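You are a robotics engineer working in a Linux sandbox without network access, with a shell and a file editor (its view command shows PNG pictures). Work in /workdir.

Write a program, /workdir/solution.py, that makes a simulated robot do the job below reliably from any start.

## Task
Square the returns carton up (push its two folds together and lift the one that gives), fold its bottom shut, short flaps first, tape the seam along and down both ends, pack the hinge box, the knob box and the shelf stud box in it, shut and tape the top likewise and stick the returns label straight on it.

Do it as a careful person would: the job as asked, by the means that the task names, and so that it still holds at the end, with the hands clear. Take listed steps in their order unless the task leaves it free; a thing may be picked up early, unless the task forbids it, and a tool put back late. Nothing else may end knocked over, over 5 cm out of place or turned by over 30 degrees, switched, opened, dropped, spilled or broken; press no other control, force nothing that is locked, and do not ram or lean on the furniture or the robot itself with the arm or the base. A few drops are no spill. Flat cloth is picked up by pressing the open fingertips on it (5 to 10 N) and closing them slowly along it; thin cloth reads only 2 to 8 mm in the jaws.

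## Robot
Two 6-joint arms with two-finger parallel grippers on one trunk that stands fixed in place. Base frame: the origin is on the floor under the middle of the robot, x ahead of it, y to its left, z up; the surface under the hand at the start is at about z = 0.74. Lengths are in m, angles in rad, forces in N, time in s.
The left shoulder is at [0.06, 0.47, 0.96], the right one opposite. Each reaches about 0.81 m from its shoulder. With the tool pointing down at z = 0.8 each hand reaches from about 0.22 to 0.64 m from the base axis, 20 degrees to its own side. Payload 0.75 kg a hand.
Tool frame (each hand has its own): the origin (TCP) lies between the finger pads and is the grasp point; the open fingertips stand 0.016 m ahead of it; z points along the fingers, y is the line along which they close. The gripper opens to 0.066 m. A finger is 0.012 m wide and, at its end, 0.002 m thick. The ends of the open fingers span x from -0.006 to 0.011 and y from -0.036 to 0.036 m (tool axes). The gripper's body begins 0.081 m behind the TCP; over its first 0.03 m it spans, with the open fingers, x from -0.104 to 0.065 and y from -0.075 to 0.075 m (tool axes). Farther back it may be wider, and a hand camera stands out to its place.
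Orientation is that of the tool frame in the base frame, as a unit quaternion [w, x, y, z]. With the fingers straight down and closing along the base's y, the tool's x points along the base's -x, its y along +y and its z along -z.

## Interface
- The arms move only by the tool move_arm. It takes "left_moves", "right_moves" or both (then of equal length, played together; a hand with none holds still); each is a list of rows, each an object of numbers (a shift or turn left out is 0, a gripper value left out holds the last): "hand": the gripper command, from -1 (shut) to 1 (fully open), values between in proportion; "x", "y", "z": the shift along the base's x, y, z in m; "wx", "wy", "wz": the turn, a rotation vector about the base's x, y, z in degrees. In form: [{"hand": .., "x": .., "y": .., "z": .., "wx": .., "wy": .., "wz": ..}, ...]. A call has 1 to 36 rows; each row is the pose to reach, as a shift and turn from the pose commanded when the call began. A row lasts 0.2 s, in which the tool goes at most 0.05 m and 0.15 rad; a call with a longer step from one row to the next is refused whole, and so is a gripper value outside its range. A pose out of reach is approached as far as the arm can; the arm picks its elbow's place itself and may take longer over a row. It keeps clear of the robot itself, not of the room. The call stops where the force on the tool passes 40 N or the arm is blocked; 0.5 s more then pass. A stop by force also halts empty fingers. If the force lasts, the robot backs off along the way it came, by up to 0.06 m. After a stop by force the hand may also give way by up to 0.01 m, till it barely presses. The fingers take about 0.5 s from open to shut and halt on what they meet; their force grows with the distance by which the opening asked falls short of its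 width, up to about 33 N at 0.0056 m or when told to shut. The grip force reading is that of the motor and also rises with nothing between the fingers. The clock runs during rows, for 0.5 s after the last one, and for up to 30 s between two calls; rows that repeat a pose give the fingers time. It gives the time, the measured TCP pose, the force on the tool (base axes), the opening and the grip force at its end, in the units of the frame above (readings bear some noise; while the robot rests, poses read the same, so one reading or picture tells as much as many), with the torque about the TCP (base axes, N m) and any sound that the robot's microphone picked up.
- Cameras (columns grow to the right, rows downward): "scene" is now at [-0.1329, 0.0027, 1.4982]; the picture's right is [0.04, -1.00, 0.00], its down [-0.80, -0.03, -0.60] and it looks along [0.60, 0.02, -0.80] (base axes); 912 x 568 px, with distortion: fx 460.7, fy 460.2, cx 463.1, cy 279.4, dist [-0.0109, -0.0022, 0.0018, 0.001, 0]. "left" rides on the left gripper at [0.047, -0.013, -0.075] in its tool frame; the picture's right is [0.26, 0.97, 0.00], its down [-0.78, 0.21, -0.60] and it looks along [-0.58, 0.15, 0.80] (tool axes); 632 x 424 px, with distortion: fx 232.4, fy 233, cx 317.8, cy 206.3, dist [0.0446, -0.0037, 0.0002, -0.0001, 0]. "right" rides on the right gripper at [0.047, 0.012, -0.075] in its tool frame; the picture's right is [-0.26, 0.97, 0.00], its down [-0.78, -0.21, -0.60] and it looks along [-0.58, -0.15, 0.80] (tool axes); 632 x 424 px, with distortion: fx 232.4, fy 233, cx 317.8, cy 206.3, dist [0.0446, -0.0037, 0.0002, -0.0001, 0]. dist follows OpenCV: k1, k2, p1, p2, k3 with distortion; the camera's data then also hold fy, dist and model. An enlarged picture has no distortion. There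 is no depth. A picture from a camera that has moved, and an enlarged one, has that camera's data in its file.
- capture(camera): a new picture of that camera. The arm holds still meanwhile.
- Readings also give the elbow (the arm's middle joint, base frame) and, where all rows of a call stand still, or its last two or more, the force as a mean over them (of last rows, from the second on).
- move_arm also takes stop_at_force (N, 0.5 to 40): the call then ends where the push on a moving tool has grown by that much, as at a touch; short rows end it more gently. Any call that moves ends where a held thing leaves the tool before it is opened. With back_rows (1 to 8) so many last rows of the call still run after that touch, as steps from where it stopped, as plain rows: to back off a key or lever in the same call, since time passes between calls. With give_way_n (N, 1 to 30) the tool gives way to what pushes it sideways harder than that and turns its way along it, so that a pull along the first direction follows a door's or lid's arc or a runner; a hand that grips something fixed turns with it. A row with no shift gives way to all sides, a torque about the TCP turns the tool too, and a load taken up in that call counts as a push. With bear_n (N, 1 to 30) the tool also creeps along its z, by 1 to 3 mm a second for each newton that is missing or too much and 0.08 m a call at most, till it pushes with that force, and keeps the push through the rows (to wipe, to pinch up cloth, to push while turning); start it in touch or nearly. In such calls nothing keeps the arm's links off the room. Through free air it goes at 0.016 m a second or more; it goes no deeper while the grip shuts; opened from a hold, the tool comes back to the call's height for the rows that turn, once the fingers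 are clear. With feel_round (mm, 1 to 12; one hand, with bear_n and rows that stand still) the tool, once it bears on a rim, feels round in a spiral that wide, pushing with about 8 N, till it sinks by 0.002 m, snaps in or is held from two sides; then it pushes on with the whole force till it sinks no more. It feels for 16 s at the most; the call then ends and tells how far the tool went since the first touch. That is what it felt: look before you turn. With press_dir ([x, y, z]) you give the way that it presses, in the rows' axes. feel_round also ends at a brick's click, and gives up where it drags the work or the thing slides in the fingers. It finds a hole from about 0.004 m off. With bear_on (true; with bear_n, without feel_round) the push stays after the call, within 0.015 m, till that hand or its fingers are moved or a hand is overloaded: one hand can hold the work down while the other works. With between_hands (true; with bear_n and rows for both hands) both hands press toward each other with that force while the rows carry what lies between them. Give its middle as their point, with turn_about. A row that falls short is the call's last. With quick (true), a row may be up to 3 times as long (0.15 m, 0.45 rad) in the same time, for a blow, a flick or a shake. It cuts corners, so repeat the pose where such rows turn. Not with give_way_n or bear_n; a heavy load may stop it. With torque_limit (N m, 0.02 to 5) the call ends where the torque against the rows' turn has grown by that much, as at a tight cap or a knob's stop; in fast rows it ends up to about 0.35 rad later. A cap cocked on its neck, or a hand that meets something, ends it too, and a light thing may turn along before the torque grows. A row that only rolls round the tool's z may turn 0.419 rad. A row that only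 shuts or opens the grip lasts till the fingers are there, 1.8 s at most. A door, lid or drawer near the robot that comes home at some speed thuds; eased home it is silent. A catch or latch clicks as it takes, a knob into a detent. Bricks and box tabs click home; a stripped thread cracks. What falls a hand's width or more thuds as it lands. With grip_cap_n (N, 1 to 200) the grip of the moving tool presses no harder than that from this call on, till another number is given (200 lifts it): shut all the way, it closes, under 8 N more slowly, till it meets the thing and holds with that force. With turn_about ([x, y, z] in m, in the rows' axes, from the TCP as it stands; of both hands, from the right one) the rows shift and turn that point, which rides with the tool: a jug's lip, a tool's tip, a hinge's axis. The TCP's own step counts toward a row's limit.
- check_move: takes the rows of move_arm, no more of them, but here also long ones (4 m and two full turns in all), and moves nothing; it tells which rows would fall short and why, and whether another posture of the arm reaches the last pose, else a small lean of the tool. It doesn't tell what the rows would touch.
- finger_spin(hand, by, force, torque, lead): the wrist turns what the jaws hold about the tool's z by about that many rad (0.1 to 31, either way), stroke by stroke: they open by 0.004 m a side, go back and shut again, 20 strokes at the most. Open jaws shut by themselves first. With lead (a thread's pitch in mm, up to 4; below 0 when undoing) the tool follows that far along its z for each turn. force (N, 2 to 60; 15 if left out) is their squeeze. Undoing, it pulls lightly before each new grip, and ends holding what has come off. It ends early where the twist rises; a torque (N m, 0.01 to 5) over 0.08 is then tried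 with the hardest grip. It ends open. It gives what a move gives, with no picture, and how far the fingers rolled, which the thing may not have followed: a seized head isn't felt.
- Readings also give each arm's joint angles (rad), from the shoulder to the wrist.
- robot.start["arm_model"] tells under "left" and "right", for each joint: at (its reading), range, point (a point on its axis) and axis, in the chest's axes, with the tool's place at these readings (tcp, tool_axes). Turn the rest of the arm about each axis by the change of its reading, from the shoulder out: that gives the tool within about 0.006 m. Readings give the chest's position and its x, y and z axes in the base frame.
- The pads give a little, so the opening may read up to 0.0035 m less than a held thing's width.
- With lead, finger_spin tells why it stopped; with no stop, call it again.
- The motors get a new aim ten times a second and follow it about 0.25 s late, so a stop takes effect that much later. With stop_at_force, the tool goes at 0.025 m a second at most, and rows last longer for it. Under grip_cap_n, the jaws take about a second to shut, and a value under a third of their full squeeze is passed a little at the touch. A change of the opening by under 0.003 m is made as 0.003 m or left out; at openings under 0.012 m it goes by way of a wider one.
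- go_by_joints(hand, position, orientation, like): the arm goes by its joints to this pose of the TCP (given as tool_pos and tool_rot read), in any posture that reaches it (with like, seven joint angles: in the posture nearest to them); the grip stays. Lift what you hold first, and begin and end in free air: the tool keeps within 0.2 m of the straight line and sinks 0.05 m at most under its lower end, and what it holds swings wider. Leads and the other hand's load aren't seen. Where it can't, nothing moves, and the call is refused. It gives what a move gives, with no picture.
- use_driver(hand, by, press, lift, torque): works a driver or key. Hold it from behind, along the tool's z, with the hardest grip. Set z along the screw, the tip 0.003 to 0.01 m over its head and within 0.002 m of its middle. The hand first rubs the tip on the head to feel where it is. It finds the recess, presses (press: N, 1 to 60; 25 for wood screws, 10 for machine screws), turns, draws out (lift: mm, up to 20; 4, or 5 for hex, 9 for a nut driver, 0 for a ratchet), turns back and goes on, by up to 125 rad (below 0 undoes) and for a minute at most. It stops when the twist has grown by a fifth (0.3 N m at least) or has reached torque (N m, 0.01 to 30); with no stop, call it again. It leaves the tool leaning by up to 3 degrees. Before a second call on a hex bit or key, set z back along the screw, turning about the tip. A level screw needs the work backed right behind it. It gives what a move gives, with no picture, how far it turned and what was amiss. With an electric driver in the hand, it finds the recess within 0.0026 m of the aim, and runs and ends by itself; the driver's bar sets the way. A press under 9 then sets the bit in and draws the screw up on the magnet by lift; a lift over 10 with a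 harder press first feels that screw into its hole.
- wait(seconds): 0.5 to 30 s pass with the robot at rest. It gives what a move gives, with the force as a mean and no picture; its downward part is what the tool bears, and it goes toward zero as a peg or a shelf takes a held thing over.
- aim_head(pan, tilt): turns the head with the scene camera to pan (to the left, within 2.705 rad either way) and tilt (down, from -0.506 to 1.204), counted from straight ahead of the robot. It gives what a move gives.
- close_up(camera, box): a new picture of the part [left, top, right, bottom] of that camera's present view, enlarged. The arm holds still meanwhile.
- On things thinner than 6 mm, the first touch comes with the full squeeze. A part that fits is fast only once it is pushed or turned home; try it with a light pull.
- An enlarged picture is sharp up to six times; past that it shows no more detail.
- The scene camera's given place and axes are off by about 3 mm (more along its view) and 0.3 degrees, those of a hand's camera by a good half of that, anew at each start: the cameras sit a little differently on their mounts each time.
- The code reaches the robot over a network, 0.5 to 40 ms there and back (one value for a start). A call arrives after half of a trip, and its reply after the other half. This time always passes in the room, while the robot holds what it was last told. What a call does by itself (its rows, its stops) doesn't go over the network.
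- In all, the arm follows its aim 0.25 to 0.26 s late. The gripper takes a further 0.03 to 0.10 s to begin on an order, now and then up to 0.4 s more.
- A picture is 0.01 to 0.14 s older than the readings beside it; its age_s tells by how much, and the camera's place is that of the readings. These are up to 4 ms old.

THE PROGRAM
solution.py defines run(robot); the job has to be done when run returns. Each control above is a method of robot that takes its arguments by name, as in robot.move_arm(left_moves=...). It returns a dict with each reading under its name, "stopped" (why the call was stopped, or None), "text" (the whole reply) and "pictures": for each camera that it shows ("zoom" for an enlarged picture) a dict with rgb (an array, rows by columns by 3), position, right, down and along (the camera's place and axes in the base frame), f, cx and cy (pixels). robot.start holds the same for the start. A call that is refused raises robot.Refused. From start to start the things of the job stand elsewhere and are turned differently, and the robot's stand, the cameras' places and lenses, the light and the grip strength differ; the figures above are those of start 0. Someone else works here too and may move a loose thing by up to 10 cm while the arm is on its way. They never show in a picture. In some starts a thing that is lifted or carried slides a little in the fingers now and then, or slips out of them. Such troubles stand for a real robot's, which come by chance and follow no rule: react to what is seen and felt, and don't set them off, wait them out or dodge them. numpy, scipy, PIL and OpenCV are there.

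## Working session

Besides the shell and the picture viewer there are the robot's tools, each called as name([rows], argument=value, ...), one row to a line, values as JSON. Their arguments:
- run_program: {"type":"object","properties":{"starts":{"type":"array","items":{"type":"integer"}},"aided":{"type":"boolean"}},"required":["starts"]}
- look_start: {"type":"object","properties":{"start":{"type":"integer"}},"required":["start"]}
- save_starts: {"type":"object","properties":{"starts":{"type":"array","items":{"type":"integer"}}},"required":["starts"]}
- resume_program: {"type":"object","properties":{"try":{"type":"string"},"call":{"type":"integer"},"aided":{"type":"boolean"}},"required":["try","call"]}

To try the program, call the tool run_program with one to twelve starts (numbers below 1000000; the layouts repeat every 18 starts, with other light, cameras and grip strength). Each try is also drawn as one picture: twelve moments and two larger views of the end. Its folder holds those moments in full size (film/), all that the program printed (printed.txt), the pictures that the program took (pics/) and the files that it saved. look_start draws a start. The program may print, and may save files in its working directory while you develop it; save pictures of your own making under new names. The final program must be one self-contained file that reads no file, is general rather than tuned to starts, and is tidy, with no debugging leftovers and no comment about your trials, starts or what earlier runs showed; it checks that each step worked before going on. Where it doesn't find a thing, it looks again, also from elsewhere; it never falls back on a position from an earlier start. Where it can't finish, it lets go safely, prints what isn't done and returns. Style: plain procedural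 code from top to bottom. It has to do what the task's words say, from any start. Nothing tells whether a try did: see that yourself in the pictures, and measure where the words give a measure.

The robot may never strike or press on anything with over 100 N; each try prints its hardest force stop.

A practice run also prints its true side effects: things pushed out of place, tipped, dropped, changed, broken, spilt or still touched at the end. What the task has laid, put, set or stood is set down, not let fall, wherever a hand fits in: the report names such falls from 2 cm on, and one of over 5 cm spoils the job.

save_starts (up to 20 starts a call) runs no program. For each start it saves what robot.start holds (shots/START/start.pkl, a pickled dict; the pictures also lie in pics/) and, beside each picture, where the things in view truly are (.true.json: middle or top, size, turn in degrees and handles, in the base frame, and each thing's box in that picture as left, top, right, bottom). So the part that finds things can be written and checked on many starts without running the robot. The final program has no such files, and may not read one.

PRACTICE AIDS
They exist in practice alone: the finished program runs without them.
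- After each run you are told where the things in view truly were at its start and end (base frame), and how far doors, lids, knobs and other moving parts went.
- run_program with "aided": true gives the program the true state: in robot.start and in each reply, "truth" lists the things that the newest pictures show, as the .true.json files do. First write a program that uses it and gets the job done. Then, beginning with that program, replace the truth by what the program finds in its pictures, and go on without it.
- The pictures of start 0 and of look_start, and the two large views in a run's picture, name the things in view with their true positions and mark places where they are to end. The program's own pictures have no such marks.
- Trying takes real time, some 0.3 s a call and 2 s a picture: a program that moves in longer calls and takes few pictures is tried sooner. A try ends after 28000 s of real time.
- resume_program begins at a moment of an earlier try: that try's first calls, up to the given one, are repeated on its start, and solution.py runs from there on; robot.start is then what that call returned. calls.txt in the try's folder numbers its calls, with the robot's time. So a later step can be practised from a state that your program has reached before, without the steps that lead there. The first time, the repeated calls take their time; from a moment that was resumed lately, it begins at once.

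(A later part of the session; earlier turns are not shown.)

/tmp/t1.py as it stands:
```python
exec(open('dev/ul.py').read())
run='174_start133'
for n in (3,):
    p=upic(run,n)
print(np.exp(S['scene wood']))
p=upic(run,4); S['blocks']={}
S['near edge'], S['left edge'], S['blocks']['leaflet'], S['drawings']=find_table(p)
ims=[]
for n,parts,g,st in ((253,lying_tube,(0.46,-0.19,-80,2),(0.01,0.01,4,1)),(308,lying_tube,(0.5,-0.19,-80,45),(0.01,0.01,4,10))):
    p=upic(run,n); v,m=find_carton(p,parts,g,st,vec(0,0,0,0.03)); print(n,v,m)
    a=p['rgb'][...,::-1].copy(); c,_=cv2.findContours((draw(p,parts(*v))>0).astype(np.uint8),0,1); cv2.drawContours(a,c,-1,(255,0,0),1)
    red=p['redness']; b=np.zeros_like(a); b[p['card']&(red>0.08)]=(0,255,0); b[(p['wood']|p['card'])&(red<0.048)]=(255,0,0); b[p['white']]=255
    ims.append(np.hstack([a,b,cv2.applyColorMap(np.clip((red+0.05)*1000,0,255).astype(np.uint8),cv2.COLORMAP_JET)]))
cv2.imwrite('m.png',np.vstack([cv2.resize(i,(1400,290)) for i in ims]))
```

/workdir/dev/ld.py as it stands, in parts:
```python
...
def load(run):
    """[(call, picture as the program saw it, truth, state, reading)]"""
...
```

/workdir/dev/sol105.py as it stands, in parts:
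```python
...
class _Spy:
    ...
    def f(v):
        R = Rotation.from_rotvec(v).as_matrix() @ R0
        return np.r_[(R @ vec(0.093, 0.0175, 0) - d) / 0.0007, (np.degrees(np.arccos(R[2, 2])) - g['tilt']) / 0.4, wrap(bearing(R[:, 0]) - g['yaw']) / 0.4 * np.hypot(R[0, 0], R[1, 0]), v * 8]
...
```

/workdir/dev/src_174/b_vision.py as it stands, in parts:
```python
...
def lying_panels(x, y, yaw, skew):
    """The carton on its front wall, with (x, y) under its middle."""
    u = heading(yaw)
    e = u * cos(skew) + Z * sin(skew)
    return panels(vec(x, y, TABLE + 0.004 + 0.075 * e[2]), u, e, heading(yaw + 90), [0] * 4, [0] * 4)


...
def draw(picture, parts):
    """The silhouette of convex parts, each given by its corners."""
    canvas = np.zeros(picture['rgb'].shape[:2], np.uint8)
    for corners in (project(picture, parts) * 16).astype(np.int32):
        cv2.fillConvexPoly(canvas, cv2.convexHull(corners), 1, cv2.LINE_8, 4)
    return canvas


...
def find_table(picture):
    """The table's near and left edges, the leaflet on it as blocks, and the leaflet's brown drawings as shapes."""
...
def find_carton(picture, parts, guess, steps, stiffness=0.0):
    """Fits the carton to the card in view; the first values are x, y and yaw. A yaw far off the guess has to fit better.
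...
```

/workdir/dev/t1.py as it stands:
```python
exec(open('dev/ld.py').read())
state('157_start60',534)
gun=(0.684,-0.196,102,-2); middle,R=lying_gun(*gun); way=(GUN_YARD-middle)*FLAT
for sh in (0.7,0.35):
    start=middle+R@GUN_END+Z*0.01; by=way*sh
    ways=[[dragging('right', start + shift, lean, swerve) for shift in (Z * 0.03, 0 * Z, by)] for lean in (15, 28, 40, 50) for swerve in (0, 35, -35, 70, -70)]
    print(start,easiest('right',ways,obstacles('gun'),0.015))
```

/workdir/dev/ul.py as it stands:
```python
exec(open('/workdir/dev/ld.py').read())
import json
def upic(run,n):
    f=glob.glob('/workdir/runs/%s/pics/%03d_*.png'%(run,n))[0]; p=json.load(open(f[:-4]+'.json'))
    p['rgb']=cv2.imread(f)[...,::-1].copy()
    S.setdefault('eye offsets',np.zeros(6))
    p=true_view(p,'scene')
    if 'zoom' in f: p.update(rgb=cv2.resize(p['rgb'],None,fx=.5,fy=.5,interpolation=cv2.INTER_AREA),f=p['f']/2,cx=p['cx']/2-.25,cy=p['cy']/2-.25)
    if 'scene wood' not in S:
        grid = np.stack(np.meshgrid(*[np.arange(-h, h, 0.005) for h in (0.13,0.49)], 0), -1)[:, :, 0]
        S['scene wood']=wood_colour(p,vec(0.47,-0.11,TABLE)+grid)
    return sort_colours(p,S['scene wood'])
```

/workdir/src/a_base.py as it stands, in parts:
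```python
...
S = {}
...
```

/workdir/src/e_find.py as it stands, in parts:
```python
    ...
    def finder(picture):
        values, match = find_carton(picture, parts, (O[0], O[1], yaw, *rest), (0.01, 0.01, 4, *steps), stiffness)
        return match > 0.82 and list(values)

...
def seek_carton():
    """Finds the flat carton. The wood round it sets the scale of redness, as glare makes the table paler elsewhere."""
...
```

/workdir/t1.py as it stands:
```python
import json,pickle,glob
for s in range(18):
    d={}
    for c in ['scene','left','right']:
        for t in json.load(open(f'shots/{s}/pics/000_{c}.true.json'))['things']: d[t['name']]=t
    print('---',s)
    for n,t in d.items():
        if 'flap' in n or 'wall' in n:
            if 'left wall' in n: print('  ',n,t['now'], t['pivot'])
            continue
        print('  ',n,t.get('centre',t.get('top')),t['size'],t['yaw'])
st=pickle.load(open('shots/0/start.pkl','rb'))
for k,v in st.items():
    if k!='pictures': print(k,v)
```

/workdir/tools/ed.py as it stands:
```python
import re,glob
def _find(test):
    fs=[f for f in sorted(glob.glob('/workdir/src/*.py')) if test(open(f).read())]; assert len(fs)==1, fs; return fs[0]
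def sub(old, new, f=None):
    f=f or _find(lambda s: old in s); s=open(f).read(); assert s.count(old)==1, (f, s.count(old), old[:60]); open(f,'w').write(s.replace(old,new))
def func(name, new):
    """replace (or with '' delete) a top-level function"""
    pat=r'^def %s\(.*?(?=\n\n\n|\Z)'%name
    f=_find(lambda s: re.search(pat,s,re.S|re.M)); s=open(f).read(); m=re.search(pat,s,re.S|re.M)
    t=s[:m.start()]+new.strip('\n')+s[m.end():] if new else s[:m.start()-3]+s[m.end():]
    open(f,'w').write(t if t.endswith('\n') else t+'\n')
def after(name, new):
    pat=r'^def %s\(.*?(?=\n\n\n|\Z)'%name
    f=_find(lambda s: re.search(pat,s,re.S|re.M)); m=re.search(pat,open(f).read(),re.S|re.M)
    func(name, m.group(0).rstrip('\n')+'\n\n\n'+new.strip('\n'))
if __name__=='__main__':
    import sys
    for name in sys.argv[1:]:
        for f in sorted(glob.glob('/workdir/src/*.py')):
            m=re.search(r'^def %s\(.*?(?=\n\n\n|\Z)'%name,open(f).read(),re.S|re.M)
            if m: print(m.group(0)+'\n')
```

```bash
cd /workdir && sed -n 620,1000p solution.py
```

```text
def sort_colours(picture, wood):
    """Adds masks of the colours, judged against the table's wood so that the light does not matter."""
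    r, g, b = np.moveaxis(log_colour(picture) - wood, -1, 0)
    red, yellow = r - g, g - b
    picture.update(
        green=(red < -0.3) & (yellow > -0.2), yellow=(yellow > 0.35) & (yellow - 2.6 * red > 0.1),
        red=(red > 0.36) & (yellow < 0.3), blue=(red < -0.3) & (yellow < -0.42),
        orange=(red > 0.17) & (yellow > 0.27) & (yellow - 2.6 * red < 0.1),
        card=(red > 0.05) & (red < 0.42) & (yellow > -0.03), wood=(np.abs(red) <= 0.05) & (np.abs(yellow) < 0.11),
        white=(yellow < -0.11) & (red > -0.3) & (g > -0.25), dark=(yellow < -0.1) & (red > -0.3) & (g < -0.55),
        redness=red + 0.04 * np.clip(g + 0.5, 0, 0.3))
    return picture


def view_axes(picture):
    return np.column_stack([picture[key] for key in ('right', 'down', 'along')])


def shifted_view(picture, position, R):
    return dict(picture, position=position, right=R[:, 0], down=R[:, 1], along=R[:, 2])


def true_view(picture, camera):
    """The picture with its camera where that truly is."""
    position, R = vec(*picture['position']), view_axes(picture)
    if camera == 'scene':
        return shifted_view(picture, position + R @ S['eye offsets'][:3], R @ Rotation.from_rotvec(S['eye offsets'][3:]).as_matrix())
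    (read, as_if, _), (at, has, _) = as_read(camera), measured(camera)
    return shifted_view(picture, at + has @ as_if.T @ (position - read), has @ as_if.T @ R)


def look(camera='scene'):
    """A picture with its colours sorted. A camera's first one has to show the table, to learn the wood's colour."""
    S[camera + ' view'] = picture = true_view(call('capture', camera=camera)['pictures'][camera], camera)
    if camera + ' wood' not in S:
        middle, half = (vec(0.47, -0.11, 0), (0.13, 0.49)) if camera == 'scene' else (measured(camera)[0], (0.15, 0.15))
        grid = np.stack(np.meshgrid(*[np.arange(-h, h, 0.005) for h in half], 0), -1)[:, :, 0]
        S[camera + ' wood'] = wood_colour(picture, at_height(middle, TABLE) + grid)
    return sort_colours(picture, S[camera + ' wood'])


def look_close(point, size):
    """An enlarged view from the head of a region that is about size high."""
    view = S['scene view']
    height, width = view['rgb'].shape[:2]
    half = min(view['f'] * size / 2 / ((point - view['position']) @ view['along']), height / 2 - 1)
    half = vec(half * width / height, half)
    centre = np.clip(project(view, point), half, vec(width, height) - half)
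    reply = call('close_up', camera='scene', box=np.r_[centre - half, centre + half].astype(int).tolist())
    picture = true_view(reply['pictures']['zoom'], 'scene')
    picture.update(rgb=cv2.resize(picture['rgb'], None, fx=0.5, fy=0.5, interpolation=cv2.INTER_AREA),
                   f=picture['f'] / 2, cx=picture['cx'] / 2 - 0.25, cy=picture['cy'] / 2 - 0.25)
    return sort_colours(picture, S['scene wood'])


def morph(mask, operation, size):
    return cv2.morphologyEx(mask.astype(np.uint8), operation, np.ones((size, size), np.uint8)) > 0


def patches(mask, most=4):
    """The largest connected parts of a mask."""
    count, labels, stats, _ = cv2.connectedComponentsWithStats(mask.astype(np.uint8))
    return [labels == i + 1 for i in np.argsort(-stats[1:, cv2.CC_STAT_AREA])[:most]
            if stats[i + 1, cv2.CC_STAT_AREA] >= 30]


def hull(mask):
    outline = cv2.convexHull(cv2.findNonZero(mask.astype(np.uint8)))
    return cv2.fillConvexPoly(np.zeros(mask.shape, np.uint8), outline, 1) > 0


def middle_of(mask):
    return np.argwhere(mask).mean(0)[::-1]


def find_fingertip(picture, pose, side):
    """The pixel at which an open finger's dark tip shows, near where the pose puts it; None if it doesn't stand out."""
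    p, R = pose[0], pose[1] * vec(1, side, 1)
    pixel, mm = project(picture, p + R @ FINGERTIP), picture['f'] / ((p - picture['position']) @ picture['along']) / 1000
    dark = np.clip((S['scene wood'][0] - log_colour(picture)[..., 0] - 0.5) / 0.55, 0, 1).astype(np.float32)
    finger, size, slack = draw(picture, [p + FINGER_END @ R.T]) > 0, int(12 * mm), int(25 * mm)
    column, row = pixel.astype(int)
    if not (0 <= row < dark.shape[0] and 0 <= column < dark.shape[1]):
        return None
    near = np.linalg.norm(np.indices(dark.shape).T - (row, column), axis=-1).T < 11 * mm
    inside, around = finger & near, morph(finger, cv2.MORPH_DILATE, int(5 * mm) | 1) & ~finger & near
    cut = lambda layer, half: np.pad(layer.astype(np.float32), half)[row:row + 2 * half, column:column + 2 * half]
    contrast = cv2.matchTemplate(cut(dark, size + slack), cut(inside / inside.sum() - around / around.sum(), size), cv2.TM_CCORR)
    _, best, _, place = cv2.minMaxLoc(contrast)
    return pixel + place - slack if best > 0.62 else None


def draw(picture, parts):
    """The silhouette of convex parts, each given by its corners."""
    canvas = np.zeros(picture['rgb'].shape[:2], np.uint8)
    for corners in (project(picture, parts) * 16).astype(np.int32):
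        cv2.fillConvexPoly(canvas, cv2.convexHull(corners), 1, cv2.LINE_8, 4)
    return canvas


def fit(picture, layers, guesses, steps, stiffness=0.0):
    """Fits shapes to masks. A layer is (mask, pixels that tell nothing, parts as a function of the values).

    Gives the best values and how well shapes and masks then overlap, from 0 to 1. A value that strays by its
    step from the first guess costs its stiffness, as a share of the masks' area.
    """
    weights = [np.where(mask, 1, np.where(hidden, 0, -1)).astype(np.float32) for mask, hidden, _ in layers]
    area = max(sum(mask.sum() for mask, _, _ in layers), 1)
    steps, first = vec(*steps), vec(*guesses[0])

    def cost(values):
        cover = 0
        for weight, (_, _, parts) in zip(weights, layers):
            canvas = draw(picture, parts(*values))
            x, y, w, h = cv2.boundingRect(canvas)
            cover += np.sum(weight[y:y + h, x:x + w] * canvas[y:y + h, x:x + w])
        return np.sum(stiffness * ((values - first) / steps) ** 2) - cover / area

    values = min((vec(*guess) for guess in guesses), key=cost)
    for scale in (1, -0.5, 0.25):
        simplex = np.vstack([values, values + np.diag(steps * scale)])
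        values = minimize(cost, values, method='Nelder-Mead',
                          options=dict(initial_simplex=simplex, maxfev=40 * len(values), fatol=2e-4, xatol=1e3)).x
    drawn = [draw(picture, parts(*values)) > 0 for _, _, parts in layers]
    both = sum((shape & mask).sum() for shape, (mask, _, _) in zip(drawn, layers))
    either = sum((np.where(hidden, False, shape) | mask).sum() for shape, (mask, hidden, _) in zip(drawn, layers))
    return values, both / max(either, 1)


def on_table(point):
    return S['near edge'] - 0.04 < point[0] < 0.9 and -0.95 < point[1] < S['left edge'] + 0.02


def find_cuboid(picture, candidates, hidden, size, z, least=0.7):
    """Middle and yaw of the level cuboid that fits one of the masks; None if none fits."""
    parts = lambda x, y, yaw: [cuboid(vec(x, y, z), turn(Z, yaw), size)]
    for mask in map(hull, candidates):
        x, y, _ = on_level(picture, middle_of(mask), z)
        if on_table((x, y)) and 0.45 < mask.sum() / max(draw(picture, parts(x, y, 45)).sum(), 1) < 1.6:
            values, match = fit(picture, [(mask, hidden, parts)],
                                [(x, y, yaw) for yaw in range(-90, 90, 12)], (0.005, 0.005, 8))
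            if match > least:
                return vec(values[0], values[1], z), wrap(values[2], 180)


def box_masks(picture, name):
    """Patches of a box's colour, joined across the white panels on it."""
    gap = int(picture['f'] * 0.012 / (picture['position'][2] - TABLE)) | 1
    return patches(morph(picture[BOXES[name][0]], cv2.MORPH_CLOSE, gap), 8)


def find_box(picture, name):
    size = vec(*BOXES[name][1:])
    return find_cuboid(picture, box_masks(picture, name), picture['dark'], size, TABLE + size[2] / 2)


def box_inside(picture, name, O, yaw):
    """How much of a box's top shows inside the open carton."""
    grid = np.stack(np.meshgrid(np.arange(-0.11, 0.11, 0.002), np.arange(-0.075, 0.075, 0.002), 0), -1)[:, :, 0]
    colour, length, width, _ = BOXES[name]
    return sample(picture, picture[colour], O + grid @ turn(Z, yaw).T).sum() * 0.002 ** 2 / (length * width)


def label_masks(picture):
    """White patches that dark surrounds."""
    around = morph(picture['dark'], cv2.MORPH_DILATE, 7)
    return [mask for mask in patches(morph(picture['white'], cv2.MORPH_OPEN, 4), 16)
            if np.mean(around[morph(hull(mask), cv2.MORPH_GRADIENT, 3)]) > 0.6]


def find_label(picture, least=0.7):
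    """The label on its feeder: its middle, and the heading from its free end to the other."""
    return find_cuboid(picture, label_masks(picture), False, vec(LABEL_LONG, LABEL_WIDE, 0), LABEL_HEIGHT, least)


def paper_near(picture, spot, size):
    """The white patches that lie mostly within a level square around a spot."""
    near = draw(picture, [cuboid(spot, np.eye(3), vec(size, size, 0))]) > 0
    return [mask for mask in patches(morph(picture['white'], cv2.MORPH_OPEN, 3), 8) if near[mask].mean() > 0.6]


def find_held_label(picture, pose, top):
    """The near end and the axes, in the tool's frame, of the label that droops from the fingers in front of the carton's top."""
    p, R, _ = pose

    def strip(aside, out, askew, droop):
        A = R @ turn(Y, askew)
        steps = [turn(A[:, 0], droop * share) @ A[:, 2] * LABEL_LONG / 6 for share in (0, 0.45, 0.75, 0.92, 1, 1)]
        line = p + A @ (aside, 0, out) + np.cumsum([0 * Z] + steps, axis=0)
        return np.array([[point + A[:, 0] * side * LABEL_WIDE for point in line[i:i + 2] for side in (-0.5, 0.5)] for i in range(6)])

    hand = morph(morph(picture['dark'], cv2.MORPH_OPEN, 11), cv2.MORPH_DILATE, 3)
    paper, brown = morph(picture['white'] & top, cv2.MORPH_OPEN, 3), picture['card'] | picture['wood'] | picture['orange']
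    if paper.sum() > 0.15 * draw(picture, strip(0, 0, 0, 16)).sum():
        (aside, out, askew, _), _ = fit(picture, [(hull(paper) & ~brown & ~hand, hand | ~top & ~brown, strip)],
                                        [(0, 0.003, askew, 16) for askew in (0, 12, -12)], (0.005, 0.005, 6, 5), vec(1, 1, 1, 10) * 0.001)
        return turn(Y, askew) @ (aside, 0, out), turn(Y, askew)


def find_laid_label(picture, spot):
    """Middle and heading of the label that lies on the carton around a spot."""
    paper = paper_near(picture, spot, 0.16)
    return find_cuboid(picture, paper and [np.any(paper, axis=0)] + paper, picture['dark'], vec(LABEL_LONG, LABEL_WIDE, 0), spot[2])


def lying_gun(x, y, yaw, face):
    """Middle and axes of the gun as it rests on the table."""
    roll, rise, height = GUN_RESTS[face]
    return vec(x, y, TABLE + height), turn(Z, yaw) @ turn(Y, -rise) @ turn(X, roll)


def find_gun(picture):
    """The resting tape gun as (x, y, yaw, face), from its blue handle and its hub or, where that is not on top, its tape."""
    parts, spots = gun_parts(), {}
    carton = draw(picture, S.get('carton panels', np.zeros((0, 4, 3)))) > 0
    for colour, other in (('blue', False), ('orange', carton | draw(picture, S['drawings']))):
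        found = [(mask, on_level(picture, middle_of(mask), TABLE + 0.04))
                 for mask in patches(morph(picture[colour] > other, cv2.MORPH_OPEN, 3), 8)]
        spots[colour] = [(mask, spot) for mask, spot in found if on_table(spot + X * 0.05)][:4]
    for _, near in spots['orange'][:2]:
        group = [mask for mask, spot in spots['orange'][:4] if np.linalg.norm(spot - near) < 0.19]
        spots['orange'] += [(np.any(group, axis=0), near)] * (len(group) > 1)

    def placed(part, face):
        middle, R = lying_gun(0, 0, 0, face)
        return lambda x, y, yaw: [(middle + parts[part] @ R.T) @ turn(Z, yaw).T + (x, y, 0)]

    for faces, colour, head, hidden, least in (([1], 'blue', 'hub', False, 0.7), ([-1, 2, -2], 'orange', 'tape', ~picture['wood'], 0.72)):
        best = least, None
        for face, (mask, front), (handle, back) in ((f, a, b) for f in faces for a in spots[colour] for b in spots['blue']):
            aside = (lying_gun(0, 0, 0, face)[1] @ GUN_END)[1]
            guesses = [(*(back + heading(yaw) * 0.091 - heading(yaw + 90) * aside)[:2], yaw)
                       for yaw in bearing(front - back) + vec(0, -11, 11, -25, 25, -40, 40)]
            if 0.07 < np.linalg.norm(front - back) < 0.2 and hull(mask).sum() > 0.25 * draw(picture, placed(head, face)(*guesses[0])).sum():
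                values, match = fit(picture, [(hull(mask), hidden, placed(head, face)),
                                              (hull(handle), picture['dark'] | carton, placed('handle', face))],
                                    guesses, (0.005, 0.005, 3))
                best = max(best, (match, (*values, face)), key=lambda found: found[0])
        if best[1]:
            return best[1]


def tape_in_view(eye):
    """The faces of the gun's tape that show from a place in its frame; the gun's plate covers one side of the roll."""
    front, back = ([ROLL + heading(bearing(eye) + a) * 0.054 for a in np.linspace(-90, last, 7)] for last in (90, -270))
    side = Z * 0.025
    edges = list(zip(front, front[1:])) + [(ROLL, ROLLER), (ROLLER, ROLLER + heading(bearing(eye) + 90) * 0.012)]
    faces = [(a - side, a + side, b - side, b + side) for a, b in edges]
    return np.array(faces + [vec(*front[i:i + 2], *back[i:i + 2]) + side for i in range(6) if eye[2] > 0])


def find_hanging_gun(picture, middle, R, ignored):
    """Where the roller of the gun in the hand is, and the gun's axes as it has swung; None if it is not there."""
    def pose(slip, aside, swing, tilt):
        swung = R @ turn(Y, swing) @ turn(Z, tilt)
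        return middle + R @ (GUN_GRIP + X * slip + Z * aside) - swung @ GUN_GRIP, swung

    placed = lambda parts: lambda *values: pose(*values)[0] + parts @ pose(*values)[1].T
    eye, plate = (picture['position'] - middle) @ R, cuboid(vec(0.05, -0.01, -0.033), np.eye(3), vec(0.2, 0.14, 0.022))
    hidden, layers = picture['dark'] | picture['blue'] | ignored, []
    if eye[2] < 0:
        hidden |= picture['card'] | (draw(picture, placed(plate[None])(0, 0, 0, 0)) > 0)
    for colour, parts in (('blue', gun_parts()['handle'][None]), ('orange', tape_in_view(eye))):
        near = morph(draw(picture, np.vstack([placed(parts)(0, 0, swing, 0) for swing in (-12, 0, 12)])), cv2.MORPH_DILATE, 15)
        found = [mask for mask in patches(morph(picture[colour] & ~ignored, cv2.MORPH_OPEN, 3), 8) if near[mask].mean() > 0.3]
        if not found:
            return None
        layers.append((np.any(found, axis=0), hidden, placed(parts)))
    values, match = fit(picture, layers, [(0, 0, swing, 0) for swing in (0, -20, -10, 10, 20)], (0.01, 0.005, 4, 3),
                        vec(0.005, 0, 0, 0.004))
    middle, swung = pose(*values)
    return (middle + swung @ ROLLER, R @ turn(Y, values[2])) if match > 0.5 else None


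def find_tape(picture, O, yaw):
    """The places along the seam that are seen to be bare, and whether tape runs down the near wall."""
    u, n = heading(yaw), heading(yaw + 90)

    def bare(point, run):
        points = np.array([[point + run * a + n * b for a in (-0.004, 0, 0.004)] for b in np.linspace(-0.018, 0.018, 10)])
        tape, card = (sample(picture, mask, points).sum() for mask in (picture['orange'], picture['card'] & ~picture['orange']))
        return card > max(tape, 4)

    gaps = [along for along in SEAM_SPOTS if bare(lid(O) + u * along, u)]
    return gaps, not any(bare(lid(O) - u * HALF_LONG - Z * down, Z) for down in (0.016, 0.037))


def find_table(picture):
    """The table's near and left edges, the leaflet on it as blocks, and the leaflet's brown drawings as shapes."""
    xs, ys = np.arange(0.2, 1.1, 0.005), np.arange(-0.95, 0.8, 0.005)
    grid = np.stack(np.meshgrid(xs, ys, TABLE, indexing='ij'), -1)[:, :, 0]
    wood = patches(morph(sample(picture, picture['wood'] | picture['card'], grid) > 0.5, cv2.MORPH_OPEN, 5), 1)
    if not wood:
        return None
    rows, columns = wood[0].any(1), wood[0].any(0)
    near = np.median(xs[wood[0].argmax(0)][columns])
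    left = np.median(ys[::-1][wood[0][:, ::-1].argmax(1)][rows])
    paper = (sample(picture, picture['white'], grid) > 0.5) & morph(hull(wood[0]), cv2.MORPH_ERODE, 5)
    blocks, drawings = [], np.zeros((0, 4, 3))
    for sheet in patches(morph(paper, cv2.MORPH_CLOSE, 3), 1):
        sheet = hull(sheet)
        across = np.flatnonzero(sheet.any(0))
        if len(across) > 50:
            inner = across[len(across) // 4:-len(across) // 4]
            slope, x0 = np.polyfit(ys[inner], xs[sheet.argmax(0)[inner]], 1)
            foot = ys[across][xs[sheet.argmax(0)[across]] < x0 + slope * ys[across] + 0.03]
            yaw = -np.degrees(np.arctan(slope))
            middle = vec(x0 + slope * foot.mean(), foot.mean(), 0)
            blocks = [block(middle + heading(yaw) * (0.1 + back), yaw, 0.2, np.ptp(foot) + 0.02, TABLE + top)
                      for back, top in ((0, 0.06), (0.02, 0.13), (0.045, 0.2), (0.07, 0.27))]
            drawings = (grid[sheet & (sample(picture, picture['card'], grid) > 0.5)][:, None]
                        + 0.006 * vec((1, 1, 0), (1, -1, 0), (-1, 1, 0), (-1, -1, 0)))
    return near, left, blocks, drawings


def find_carton(picture, parts, guess, steps, stiffness=0.0):
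    """Fits the carton to the card in view; the first values are x, y and yaw. A yaw far off the guess has to fit better.

    Shaded wood may be as red as glaring card, so shades between the two tell nothing; nor does tape.
    """
    red = picture['redness']
    card = picture['card'] & (red > 0.08) & ~morph(red > 0.215, cv2.MORPH_DILATE, 3) & (draw(picture, S['drawings']) == 0)
    near = morph(draw(picture, parts(*guess)), cv2.MORPH_DILATE, 9)
    card = [mask for i, mask in enumerate(patches(morph(card, cv2.MORPH_OPEN, 3), 6)) if i == 0 or near[mask].mean() > 0.7]
    if not card:
        return vec(*guess), 0
    card = np.any(card, axis=0)
    shift = on_level(picture, middle_of(card), 0.83) - on_level(picture, middle_of(near), 0.83) if near.any() else 0 * X
    layers = [(card, ~((picture['wood'] | picture['card']) & (red < 0.048) | picture['white'] & ~hull(card)), parts)]
    turned = lambda yaws: [(guess[0] + shift[0] * k, guess[1] + shift[1] * k, guess[2] + yaw, *guess[3:])
                           for yaw in yaws for k in (0.5, 1)]
    found = fit(picture, layers, [guess] + turned((0, -15, 15)), steps, stiffness)
    if found[1] < 0.94:
        other = fit(picture, layers, turned((-30, 30, -45, 45, -60, 60, -75, 75, 90)), steps, stiffness)
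        return other if other[1] > found[1] + 0.02 else found
    return found


# ------------------------------------------------------ poses for the steps
# Each function gives poses, or (left, right) pairs of them, for a carton whose middle is at O and whose seam
# has the heading yaw. The same poses serve to choose the places to work at and to do the work.

def dragging(hand, point, lean, swerve=0):
    """Shut fingertips on a point, leaning out from the shoulder."""
    return tip_at(point, leaning(heading(bearing(point - shoulder(hand)) + swerve), lean), -1, TIP_EDGE)


def showing(hand, x, y, way, lean, roll):
    """Open fingers over the table, side on to the head."""
    side = SIDE[hand]
    return tip_at(vec(x, y * side - 0.05, 0.875), leaning(heading(way * side), lean) @ turn(Z, roll * side), 1)


def on_box(centre, way, lean, above, grip):
    """Fingers astride a box whose length lies along way."""
    return tip_at(at_height(centre, TABLE + 0.015 + above) + way * 0.017, leaning(way, lean), grip)


def at_folds(F, yaw, gap, skew=0):
    """Open fingertips against the two folds of the lying carton, whose walls stand at skew."""
    u, share = heading(yaw), max(skew - 25, 0) / 65
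    return (tip_at(F - u * (0.185 + gap), leaning(u, 45 + 5 * share), 1),
            tip_at(F + u * (0.035 + gap + 0.15 * cos(skew)) + Z * 0.15 * sin(skew), leaning(-u, 30 + 25 * share), 1))


def on_flap(hinge, yaw, rise, grip):
    """Pinches a flap that points from its hinge toward the robot, risen by some degrees."""
    along = Z * sin(rise) - heading(yaw + 90) * cos(rise)
    return hinge + along * 0.055, axes(-along, heading(yaw)), grip


def upper_hinge(F, yaw, skew):
    """Where the upper bottom flap of the lying tube is hinged."""
    return F + heading(yaw) * (0.15 * cos(skew) - 0.075) - heading(yaw + 90) * 0.05 + Z * (0.004 + 0.15 * sin(skew))


def standing_up(O, skew):
    """Carries the upper bottom flap of the lying tube up and over, so that it comes to stand around O."""
    height = 0.15 * sin(skew)
    feet = at_height(O, TABLE) - X * height / 2 - Y * 0.04 * cos(skew)
    radius, last = np.hypot(0.175, height), np.degrees(np.arctan2(0.175, -height))
```

```bash
cd /workdir && python3 tools/ed.py search persist && cat > /tmp/t8.py <<'P'
exec(open('dev/ul.py').read())
rows=[]
for d in sorted(glob.glob('runs/17[04]_start*')+glob.glob('runs/165_start*')):
    run=d[5:]; S.clear(); S['blocks']={}
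    ns=sorted((int(f.split('/')[-1].split('_')[0]),f.split('_')[-1][:-4]) for f in glob.glob(d+'/pics/*.png'))
    first=[n for n,k in ns if k=='scene' and 0<n<6][0]
    z=[n for n,k in ns if k=="zoom" and n<19 and json.load(open(glob.glob(d+"/pics/%03d_*.json"%n)[0]))["f"]<1500][-1]
    p=upic(run,first); S['scene view']=p
    S['near edge'], S['left edge'], S['blocks']['leaflet'], S['drawings']=find_table(p)
    search=lambda name,finder: finder(S['scene view'])
    look_close=lambda O,size: upic(run,z)
    w=S['scene wood'][0]
    q=upic(run,z)
    seek_carton()
    O,yaw=S['carton']
    m0=find_carton(q,lambda *v: lying_panels(*v,2),(O[0],O[1],yaw),(0.01,0.01,4))
    m1=find_carton(upic(run,z),lambda *v: lying_panels(*v,2),(O[0],O[1],yaw),(0.01,0.01,4))
    print(run,'%+.3f'%(S['scene wood'][0]-w),m0[0],'%.3f'%m0[1],m1[0],'%.3f'%m1[1])
P
python3 /tmp/t8.py
```

```text
def search(what, finder):
    """Looks for a thing from the head; if need be with the empty hands out of the way and from other angles."""
    found = finder(face(-0.1))
    if found:
        return found
    stand_clear([hand for hand in HANDS if not S['busy'][hand]])
    for gaze in ((-0.1, 0.95), (-0.5, 0.9), (0.3, 0.9), (-0.1, 0.7)):
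        found = finder(face(*gaze))
        if found:
            face(-0.1)
            return found
    raise RuntimeError('I cannot find ' + what)

def persist(action, *arguments, hands=HANDS):
    """Runs an action that starts from what it sees; after trouble, lets go and runs it anew, three times in all."""
    for _ in range(2):
        try:
            return action(*arguments)
        except RuntimeError as trouble:
            print('Trying again, because', trouble)
            let_go(hands)
    return action(*arguments)

165_start108 -0.000 [  0.369  -0.215 -89.667] 0.959 [  0.369  -0.215 -89.667] 0.959
165_start109 -0.011 [  0.447  -0.163 -78.966] 0.970 [  0.446  -0.163 -78.952] 0.974
165_start110 +0.003 [  0.475  -0.162 -94.413] 0.966 [  0.475  -0.162 -94.452] 0.965
165_start111 +0.006 [   0.357   -0.107 -112.81 ] 0.972 [   0.356   -0.109 -113.186] 0.970
165_start112 -0.000 [  0.438  -0.235 -91.381] 0.966 [  0.438  -0.235 -91.381] 0.966
165_start113 -0.005 [   0.495   -0.235 -100.055] 0.967 [  0.495  -0.236 -99.844] 0.967
165_start114 +0.008 [  0.438  -0.145 -83.748] 0.976 [  0.438  -0.145 -83.748] 0.972
165_start115 +0.005 [  0.504  -0.257 -58.27 ] 0.978 [  0.504  -0.257 -58.244] 0.977
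165_start116 +0.005 [   0.387   -0.212 -116.366] 0.970 [   0.387   -0.211 -116.06 ] 0.968
165_start117 +0.003 [  0.304  -0.326 -89.465] 0.953 [  0.304  -0.326 -89.485] 0.951Traceback (most recent call last):
  File "/tmp/t8.py", line 7, in <module>
    z=[n for n,k in ns if k=="zoom" and n<19 and json.load(open(glob.glob(d+"/pics/%03d_*.json"%n)[0]))["f"]<1500][-1]
      ~~~~~~~~~~~~~~~~~~~~~~~~~~~~~~~~~~~~~~~~~~~~~~~~~~~~~~~~~~~~~~~~~~~~~~~~~~~~~~~~~~~~~~~~~~~~~~~~~~~~~~~~~~~~^^^^
IndexError: list index out of range
```

```bash
cd /workdir && sed -i 's/n<19/n<24/; s/<1500\]\[-1\]/<1500]\n    if not z: print(run,"skip",ns[:14]); continue\n    z=z[-1]/' /tmp/t8.py && sed -i 's/^    seek_carton()/    try: seek_carton()\n    except Exception as e: print(run,"ERR",e,ns[:16]); continue/' /tmp/t8.py && python3 /tmp/t8.py 2>&1 | tail -27
```

```text
165_start117 +0.003 [  0.304  -0.326 -89.465] 0.953 [  0.304  -0.326 -89.485] 0.951
165_start118 skip [(0, 'left'), (0, 'right'), (0, 'scene'), (3, 'scene'), (4, 'scene'), (5, 'zoom'), (6, 'scene'), (7, 'zoom'), (8, 'scene'), (9, 'zoom'), (10, 'scene'), (11, 'zoom'), (12, 'scene'), (15, 'scene')]
165_start120 +0.007 [   0.492   -0.338 -109.626] 0.967 [   0.492   -0.338 -109.626] 0.967
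170_start119 skip [(0, 'left'), (0, 'right'), (0, 'scene'), (3, 'scene'), (4, 'scene'), (5, 'zoom'), (6, 'scene'), (7, 'zoom'), (8, 'scene'), (9, 'zoom'), (10, 'scene'), (13, 'scene'), (15, 'scene'), (17, 'scene')]
170_start121 +0.002 [  0.365  -0.249 -90.136] 0.965 [  0.365  -0.249 -90.136] 0.965
170_start122 -0.005 [   0.391   -0.221 -122.766] 0.970 [   0.391   -0.221 -122.766] 0.971
170_start123 -0.001 [  0.481  -0.124 -93.825] 0.962 [  0.481  -0.124 -93.825] 0.963
170_start124 -0.011 [  0.374  -0.208 -82.415] 0.960 [  0.373  -0.208 -82.564] 0.969
170_start125 +0.005 [  0.465  -0.263 -59.351] 0.979 [  0.464  -0.262 -59.121] 0.978
170_start126 -0.001 [  0.365  -0.21  -89.631] 0.959 [  0.365  -0.21  -89.626] 0.959
170_start127 -0.007 [  0.458  -0.161 -78.531] 0.971 [  0.458  -0.161 -78.54 ] 0.970
170_start128 -0.002 [  0.467  -0.155 -94.785] 0.961 [  0.467  -0.155 -94.785] 0.961
170_start129 skip [(0, 'left'), (0, 'right'), (0, 'scene'), (4, 'scene'), (5, 'scene'), (6, 'zoom'), (7, 'scene'), (8, 'zoom'), (9, 'scene'), (10, 'zoom'), (11, 'scene'), (14, 'scene'), (16, 'scene'), (18, 'scene')]
170_start130 -0.000 [  0.433  -0.225 -90.904] 0.963 [  0.433  -0.225 -90.904] 0.963
170_start131 +0.037 [  0.493  -0.231 -99.1  ] 0.979 [  0.496  -0.224 -99.581] 0.960
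174_start132 +0.015 [  0.433  -0.144 -83.673] 0.973 [  0.433  -0.144 -83.72 ] 0.969
174_start133 +0.048 [  0.501  -0.249 -58.461] 0.866 [  0.504  -0.25  -57.733] 0.982
174_start134 -0.007 [   0.387   -0.212 -116.116] 0.971 [   0.387   -0.212 -115.938] 0.972
174_start135 +0.006 [  0.312  -0.327 -89.193] 0.971 [  0.312  -0.327 -89.2  ] 0.968
174_start136 -0.008 [   0.377   -0.234 -111.203] 0.963 [   0.376   -0.235 -111.077] 0.964
174_start137 skip [(0, 'left'), (0, 'right'), (0, 'scene'), (3, 'scene'), (4, 'scene'), (5, 'zoom'), (6, 'scene'), (7, 'zoom'), (8, 'scene'), (9, 'zoom'), (10, 'scene'), (11, 'zoom'), (12, 'scene'), (15, 'scene')]
174_start138 -0.003 [   0.482   -0.327 -109.162] 0.963 [   0.482   -0.328 -109.135] 0.963
174_start139 +0.002 [  0.361  -0.256 -89.828] 0.957 [  0.361  -0.256 -89.834] 0.956
174_start140 -0.008 [   0.393   -0.219 -122.485] 0.964 [   0.394   -0.218 -122.389] 0.966
174_start141 -0.003 [  0.49   -0.125 -93.185] 0.958 [  0.49   -0.125 -93.185] 0.959
174_start142 -0.011 [  0.376  -0.195 -82.55 ] 0.962 [  0.376  -0.196 -82.546] 0.967
174_start143 +0.008 [  0.464  -0.26  -59.24 ] 0.982 [  0.464  -0.26  -59.235] 0.979
```

```bash
cd /workdir && cat > /tmp/t9.py <<'P'
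exec(open('dev/ul.py').read())
ims=[]
for run in ('170_start131','174_start133'):
    d='runs/'+run; S.clear(); S['blocks']={}
    ns=sorted((int(f.split('/')[-1].split('_')[0]),f.split('_')[-1][:-4]) for f in glob.glob(d+'/pics/*.png'))
    first=[n for n,k in ns if k=='scene' and 0<n<6][0]
    z=[n for n,k in ns if k=="zoom" and n<24 and json.load(open(glob.glob(d+"/pics/%03d_*.json"%n)[0]))["f"]<1500][-1]
    p=upic(run,first); S['scene view']=p
    S['near edge'], S['left edge'], S['blocks']['leaflet'], S['drawings']=find_table(p)
    search=lambda name,finder: finder(S['scene view'])
    look_close=lambda O,size: upic(run,z)
    q=upic(run,z); seek_carton(); r=upic(run,z)
    row=[q['rgb'][...,::-1].copy()]
    m=draw(r,lying_panels(*S['carton'][0][:2],S['carton'][1],2))>0
    print(run,np.percentile(r['redness'][m],(5,10,25,50,75)))
    for p in (q,r):
        red=p['redness']; b=np.zeros_like(row[0]); b[p['card']&(red>0.08)]=(0,255,0); b[(p['wood']|p['card'])&(red<0.048)]=(255,0,0); b[p['white']]=255
        row.append(b)
    ims.append(np.hstack(row))
cv2.imwrite('m.png',np.vstack([cv2.resize(i,(1400,290)) for i in ims]))
P
python3 /tmp/t9.py
```

```text
170_start131 [0.071 0.086 0.09  0.094 0.097]
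174_start133 [0.087 0.091 0.096 0.098 0.1  ]
```

View /workdir/m.png

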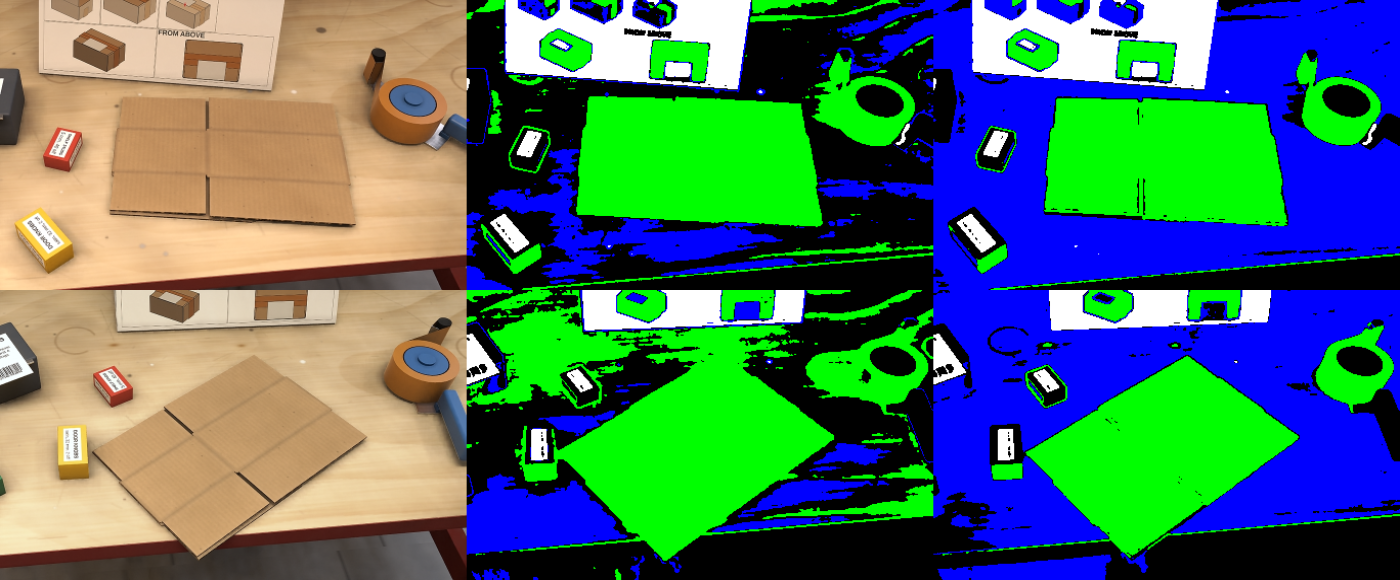

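```bash
cd /workdir && python3 /tmp/t7.py 2>&1 | tail -22
cat > /tmp/t10.py <<'P'
exec(open('dev/ul.py').read())
ims=[]
for run in ('170_start131',):
    d='runs/'+run; S.clear(); S['blocks']={}
    ns=sorted((int(f.split('/')[-1].split('_')[0]),f.split('_')[-1][:-4]) for f in glob.glob(d+'/pics/*.png'))
    first=[n for n,k in ns if k=='scene' and 0<n<6][0]
    zs=[n for n,k in ns if k=="zoom" and json.load(open(glob.glob(d+"/pics/%03d_*.json"%n)[0]))["f"]<1500]
    z=[n for n in zs if n<24][-1]
    p=upic(run,first); S['scene view']=p
    S['near edge'], S['left edge'], S['blocks']['leaflet'], S['drawings']=find_table(p)
    search=lambda name,finder: finder(S['scene view'])
    look_close=lambda O,size: upic(run,z)
    seek_carton()
    print(len(zs))
    for n in zs[4::len(zs)//12][:12]:
        p=upic(run,n); a=p['rgb'][...,::-1].copy()
        red=p['redness']; b=np.zeros_like(a); b[p['card']&(red>0.08)&(red<0.215)]=(0,255,0); b[(p['wood']|p['card'])&(red<0.048)]=(255,0,0); b[p['white']]=255; b[p['orange']]=(0,128,255)
        ims.append(cv2.resize(np.hstack([a,b]),(520,162)))
cv2.imwrite('m.png',np.vstack([np.hstack(ims[i:i+3]) for i in range(0,12,3)]))
P
python3 /tmp/t10.py
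```

```text
86
[[124.    203.887   0.079   0.084   0.008   0.025  -0.004   0.003   0.01 ]
 [ 34.    208.175   0.081   0.086   0.007   0.024  -0.005   0.002   0.008]
 [142.    185.813   0.08    0.089   0.006   0.027  -0.001   0.005   0.013]
 [136.    209.031   0.084   0.09    0.01    0.025   0.      0.007   0.014]
 [ 73.    203.154   0.084   0.09    0.004   0.022  -0.001   0.006   0.016]
 [ 44.    198.552   0.086   0.091   0.008   0.022  -0.001   0.006   0.015]
 [126.    177.308   0.105   0.113   0.019   0.043   0.001   0.007   0.014]
 [135.    200.03    0.105   0.114   0.024   0.039   0.005   0.011   0.016]
 [ 43.    242.565   0.11    0.115   0.041   0.054   0.003   0.017   0.024]
 [116.    192.18    0.108   0.116   0.024   0.043   0.003   0.009   0.015]
 [114.    183.09    0.11    0.117   0.026   0.049   0.007   0.018   0.039]
 [132.    172.068   0.11    0.118   0.033   0.054   0.008   0.018   0.036]
 [131.    257.919   0.126   0.131   0.056   0.073  -0.003   0.036   0.049]
 [133.    248.587   0.142   0.147   0.066   0.086   0.001   0.019   0.033]]
[ 67.    198.618   0.098   0.105   0.018   0.038   0.001   0.008   0.016]
None card [0.084 0.09  0.105 0.116 0.147] wood85 [0.021 0.025 0.038 0.054 0.086]
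6 card [0.089 0.091 0.104 0.112 0.146] wood85 [0.021 0.027 0.037 0.051 0.086]
7 card [0.082 0.084 0.097 0.104 0.128] wood85 [0.013 0.021 0.029 0.042 0.067]
8 card [0.069 0.074 0.088 0.098 0.114] wood85 [-0.001  0.007  0.021  0.032  0.054]
ring [0.073 0.076 0.086 0.095 0.1  ] [0.012 0.013 0.019 0.029 0.031]
134
```

View /workdir/m.png

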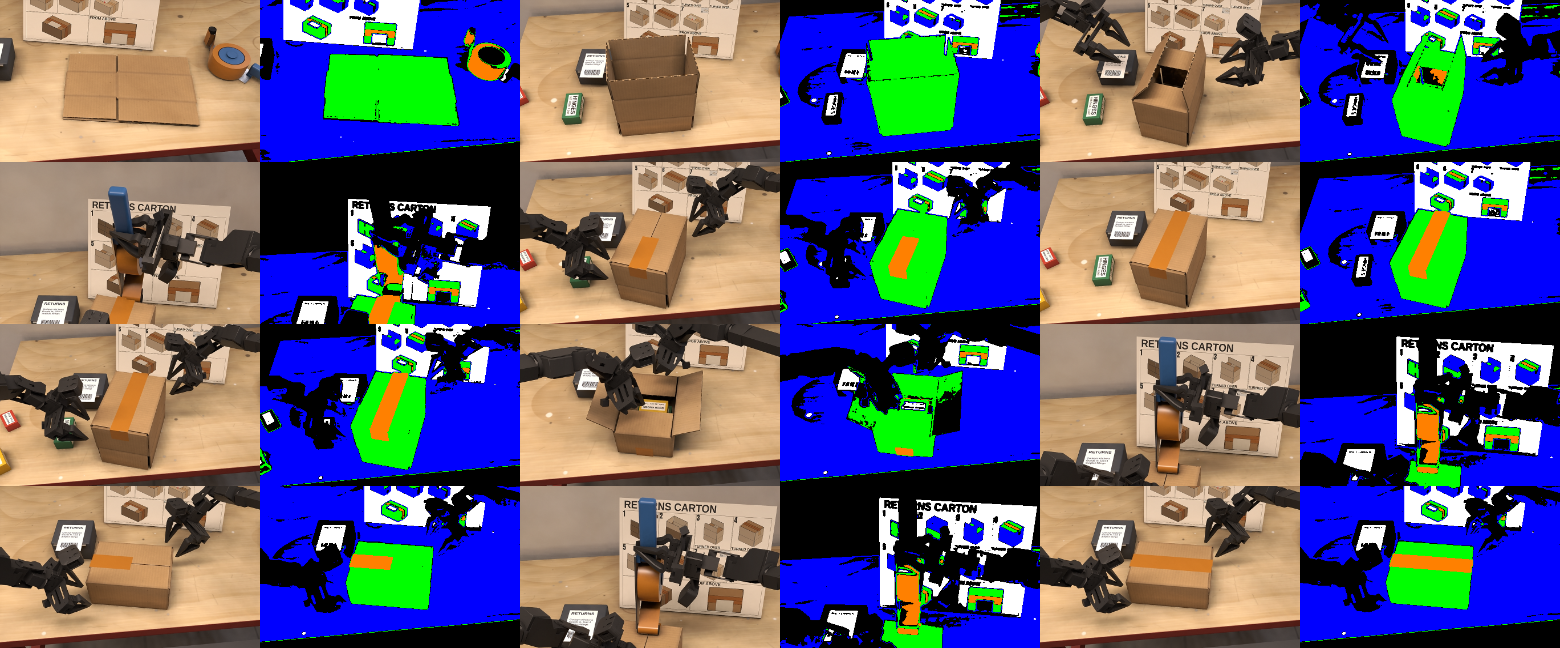

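```bash
cd /workdir && python3 /tmp/t1.py && ./b.sh final && rm -rf dev/src_177 && cp -r src dev/src_177 && cp solution.py dev/final_177.py; python3 tools/ed.py stroke
```

```text
[248.587 227.815 179.07 ]
253 [  0.508  -0.218 -79.204   2.06 ] 0.8212140262643196
308 [  0.512  -0.192 -79.583  48.552] 0.7757287048391661
built final
def stroke(goal_yaw, over, goal):
    """Takes the carton by two corners, slides it to over and turns it toward goal_yaw; once there, slides it to goal."""
    O, yaw = S['carton']
    shut = min(S['flaps']) >= 90
    blocks, there = obstacles('carton'), np.linalg.norm(over - O * FLAT) < 0.02
    room = lambda a: min(ease(hand, [pose], blocks)[0] for hand, pose in zip(HANDS, turning(O, yaw, a, 0.028, shut)))
    clear = lambda a: there or distance(hand_points(turning(O, yaw, a, 0.028, shut)), blocks).min() > 0.01
    corner, by = max(((a, np.clip(a + goal_yaw - yaw, min(a, 42), max(a, 138)) - a)
                      for a in yaw + 45 + 90 * np.arange(-8, 9) if 35 < a < 145),
                     key=lambda option: (min(room(option[0]), -0.008), clear(option[0]), abs(option[1]) + 100 * room(option[0])))
    last = abs(yaw + by - goal_yaw) < 1
    over, goal = (O + goal) / 2 if last and abs(by) < 30 else over, at_height(goal if last else over, O[2])
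    stage = lambda place, turned, gap: turning(at_height(place, O[2]), yaw + turned, corner + turned, gap, shut)
    approach(*stage(O, 0, 0.028))
    move_both([stage(O, 0, 0.008)], speed=0.08)
    pinch_between(heading(corner), 0.011 if shut else 0.005)
    gap = (aim('left')[0] - aim('right')[0] - np.subtract(*[pose[0] for pose in stage(O, 0, 0)])) @ heading(corner) / 2
    require(move_both([stage(over, by * k, gap) for k in np.linspace(0, 1, 2 + int(abs(by) / 12))]
                      + [stage(goal, by, gap)], speed=0.08), 'the carton does not slide')
    miss = np.mean([pose[0] - measured(hand)[0] for hand, pose in zip(HANDS, stage(goal, by, gap))], axis=0)
    move_both([stage(goal + miss, by, gap), stage(goal + miss / 2, by, 0.035)], speed=0.08)
    S['carton'] = goal, yaw + by
```

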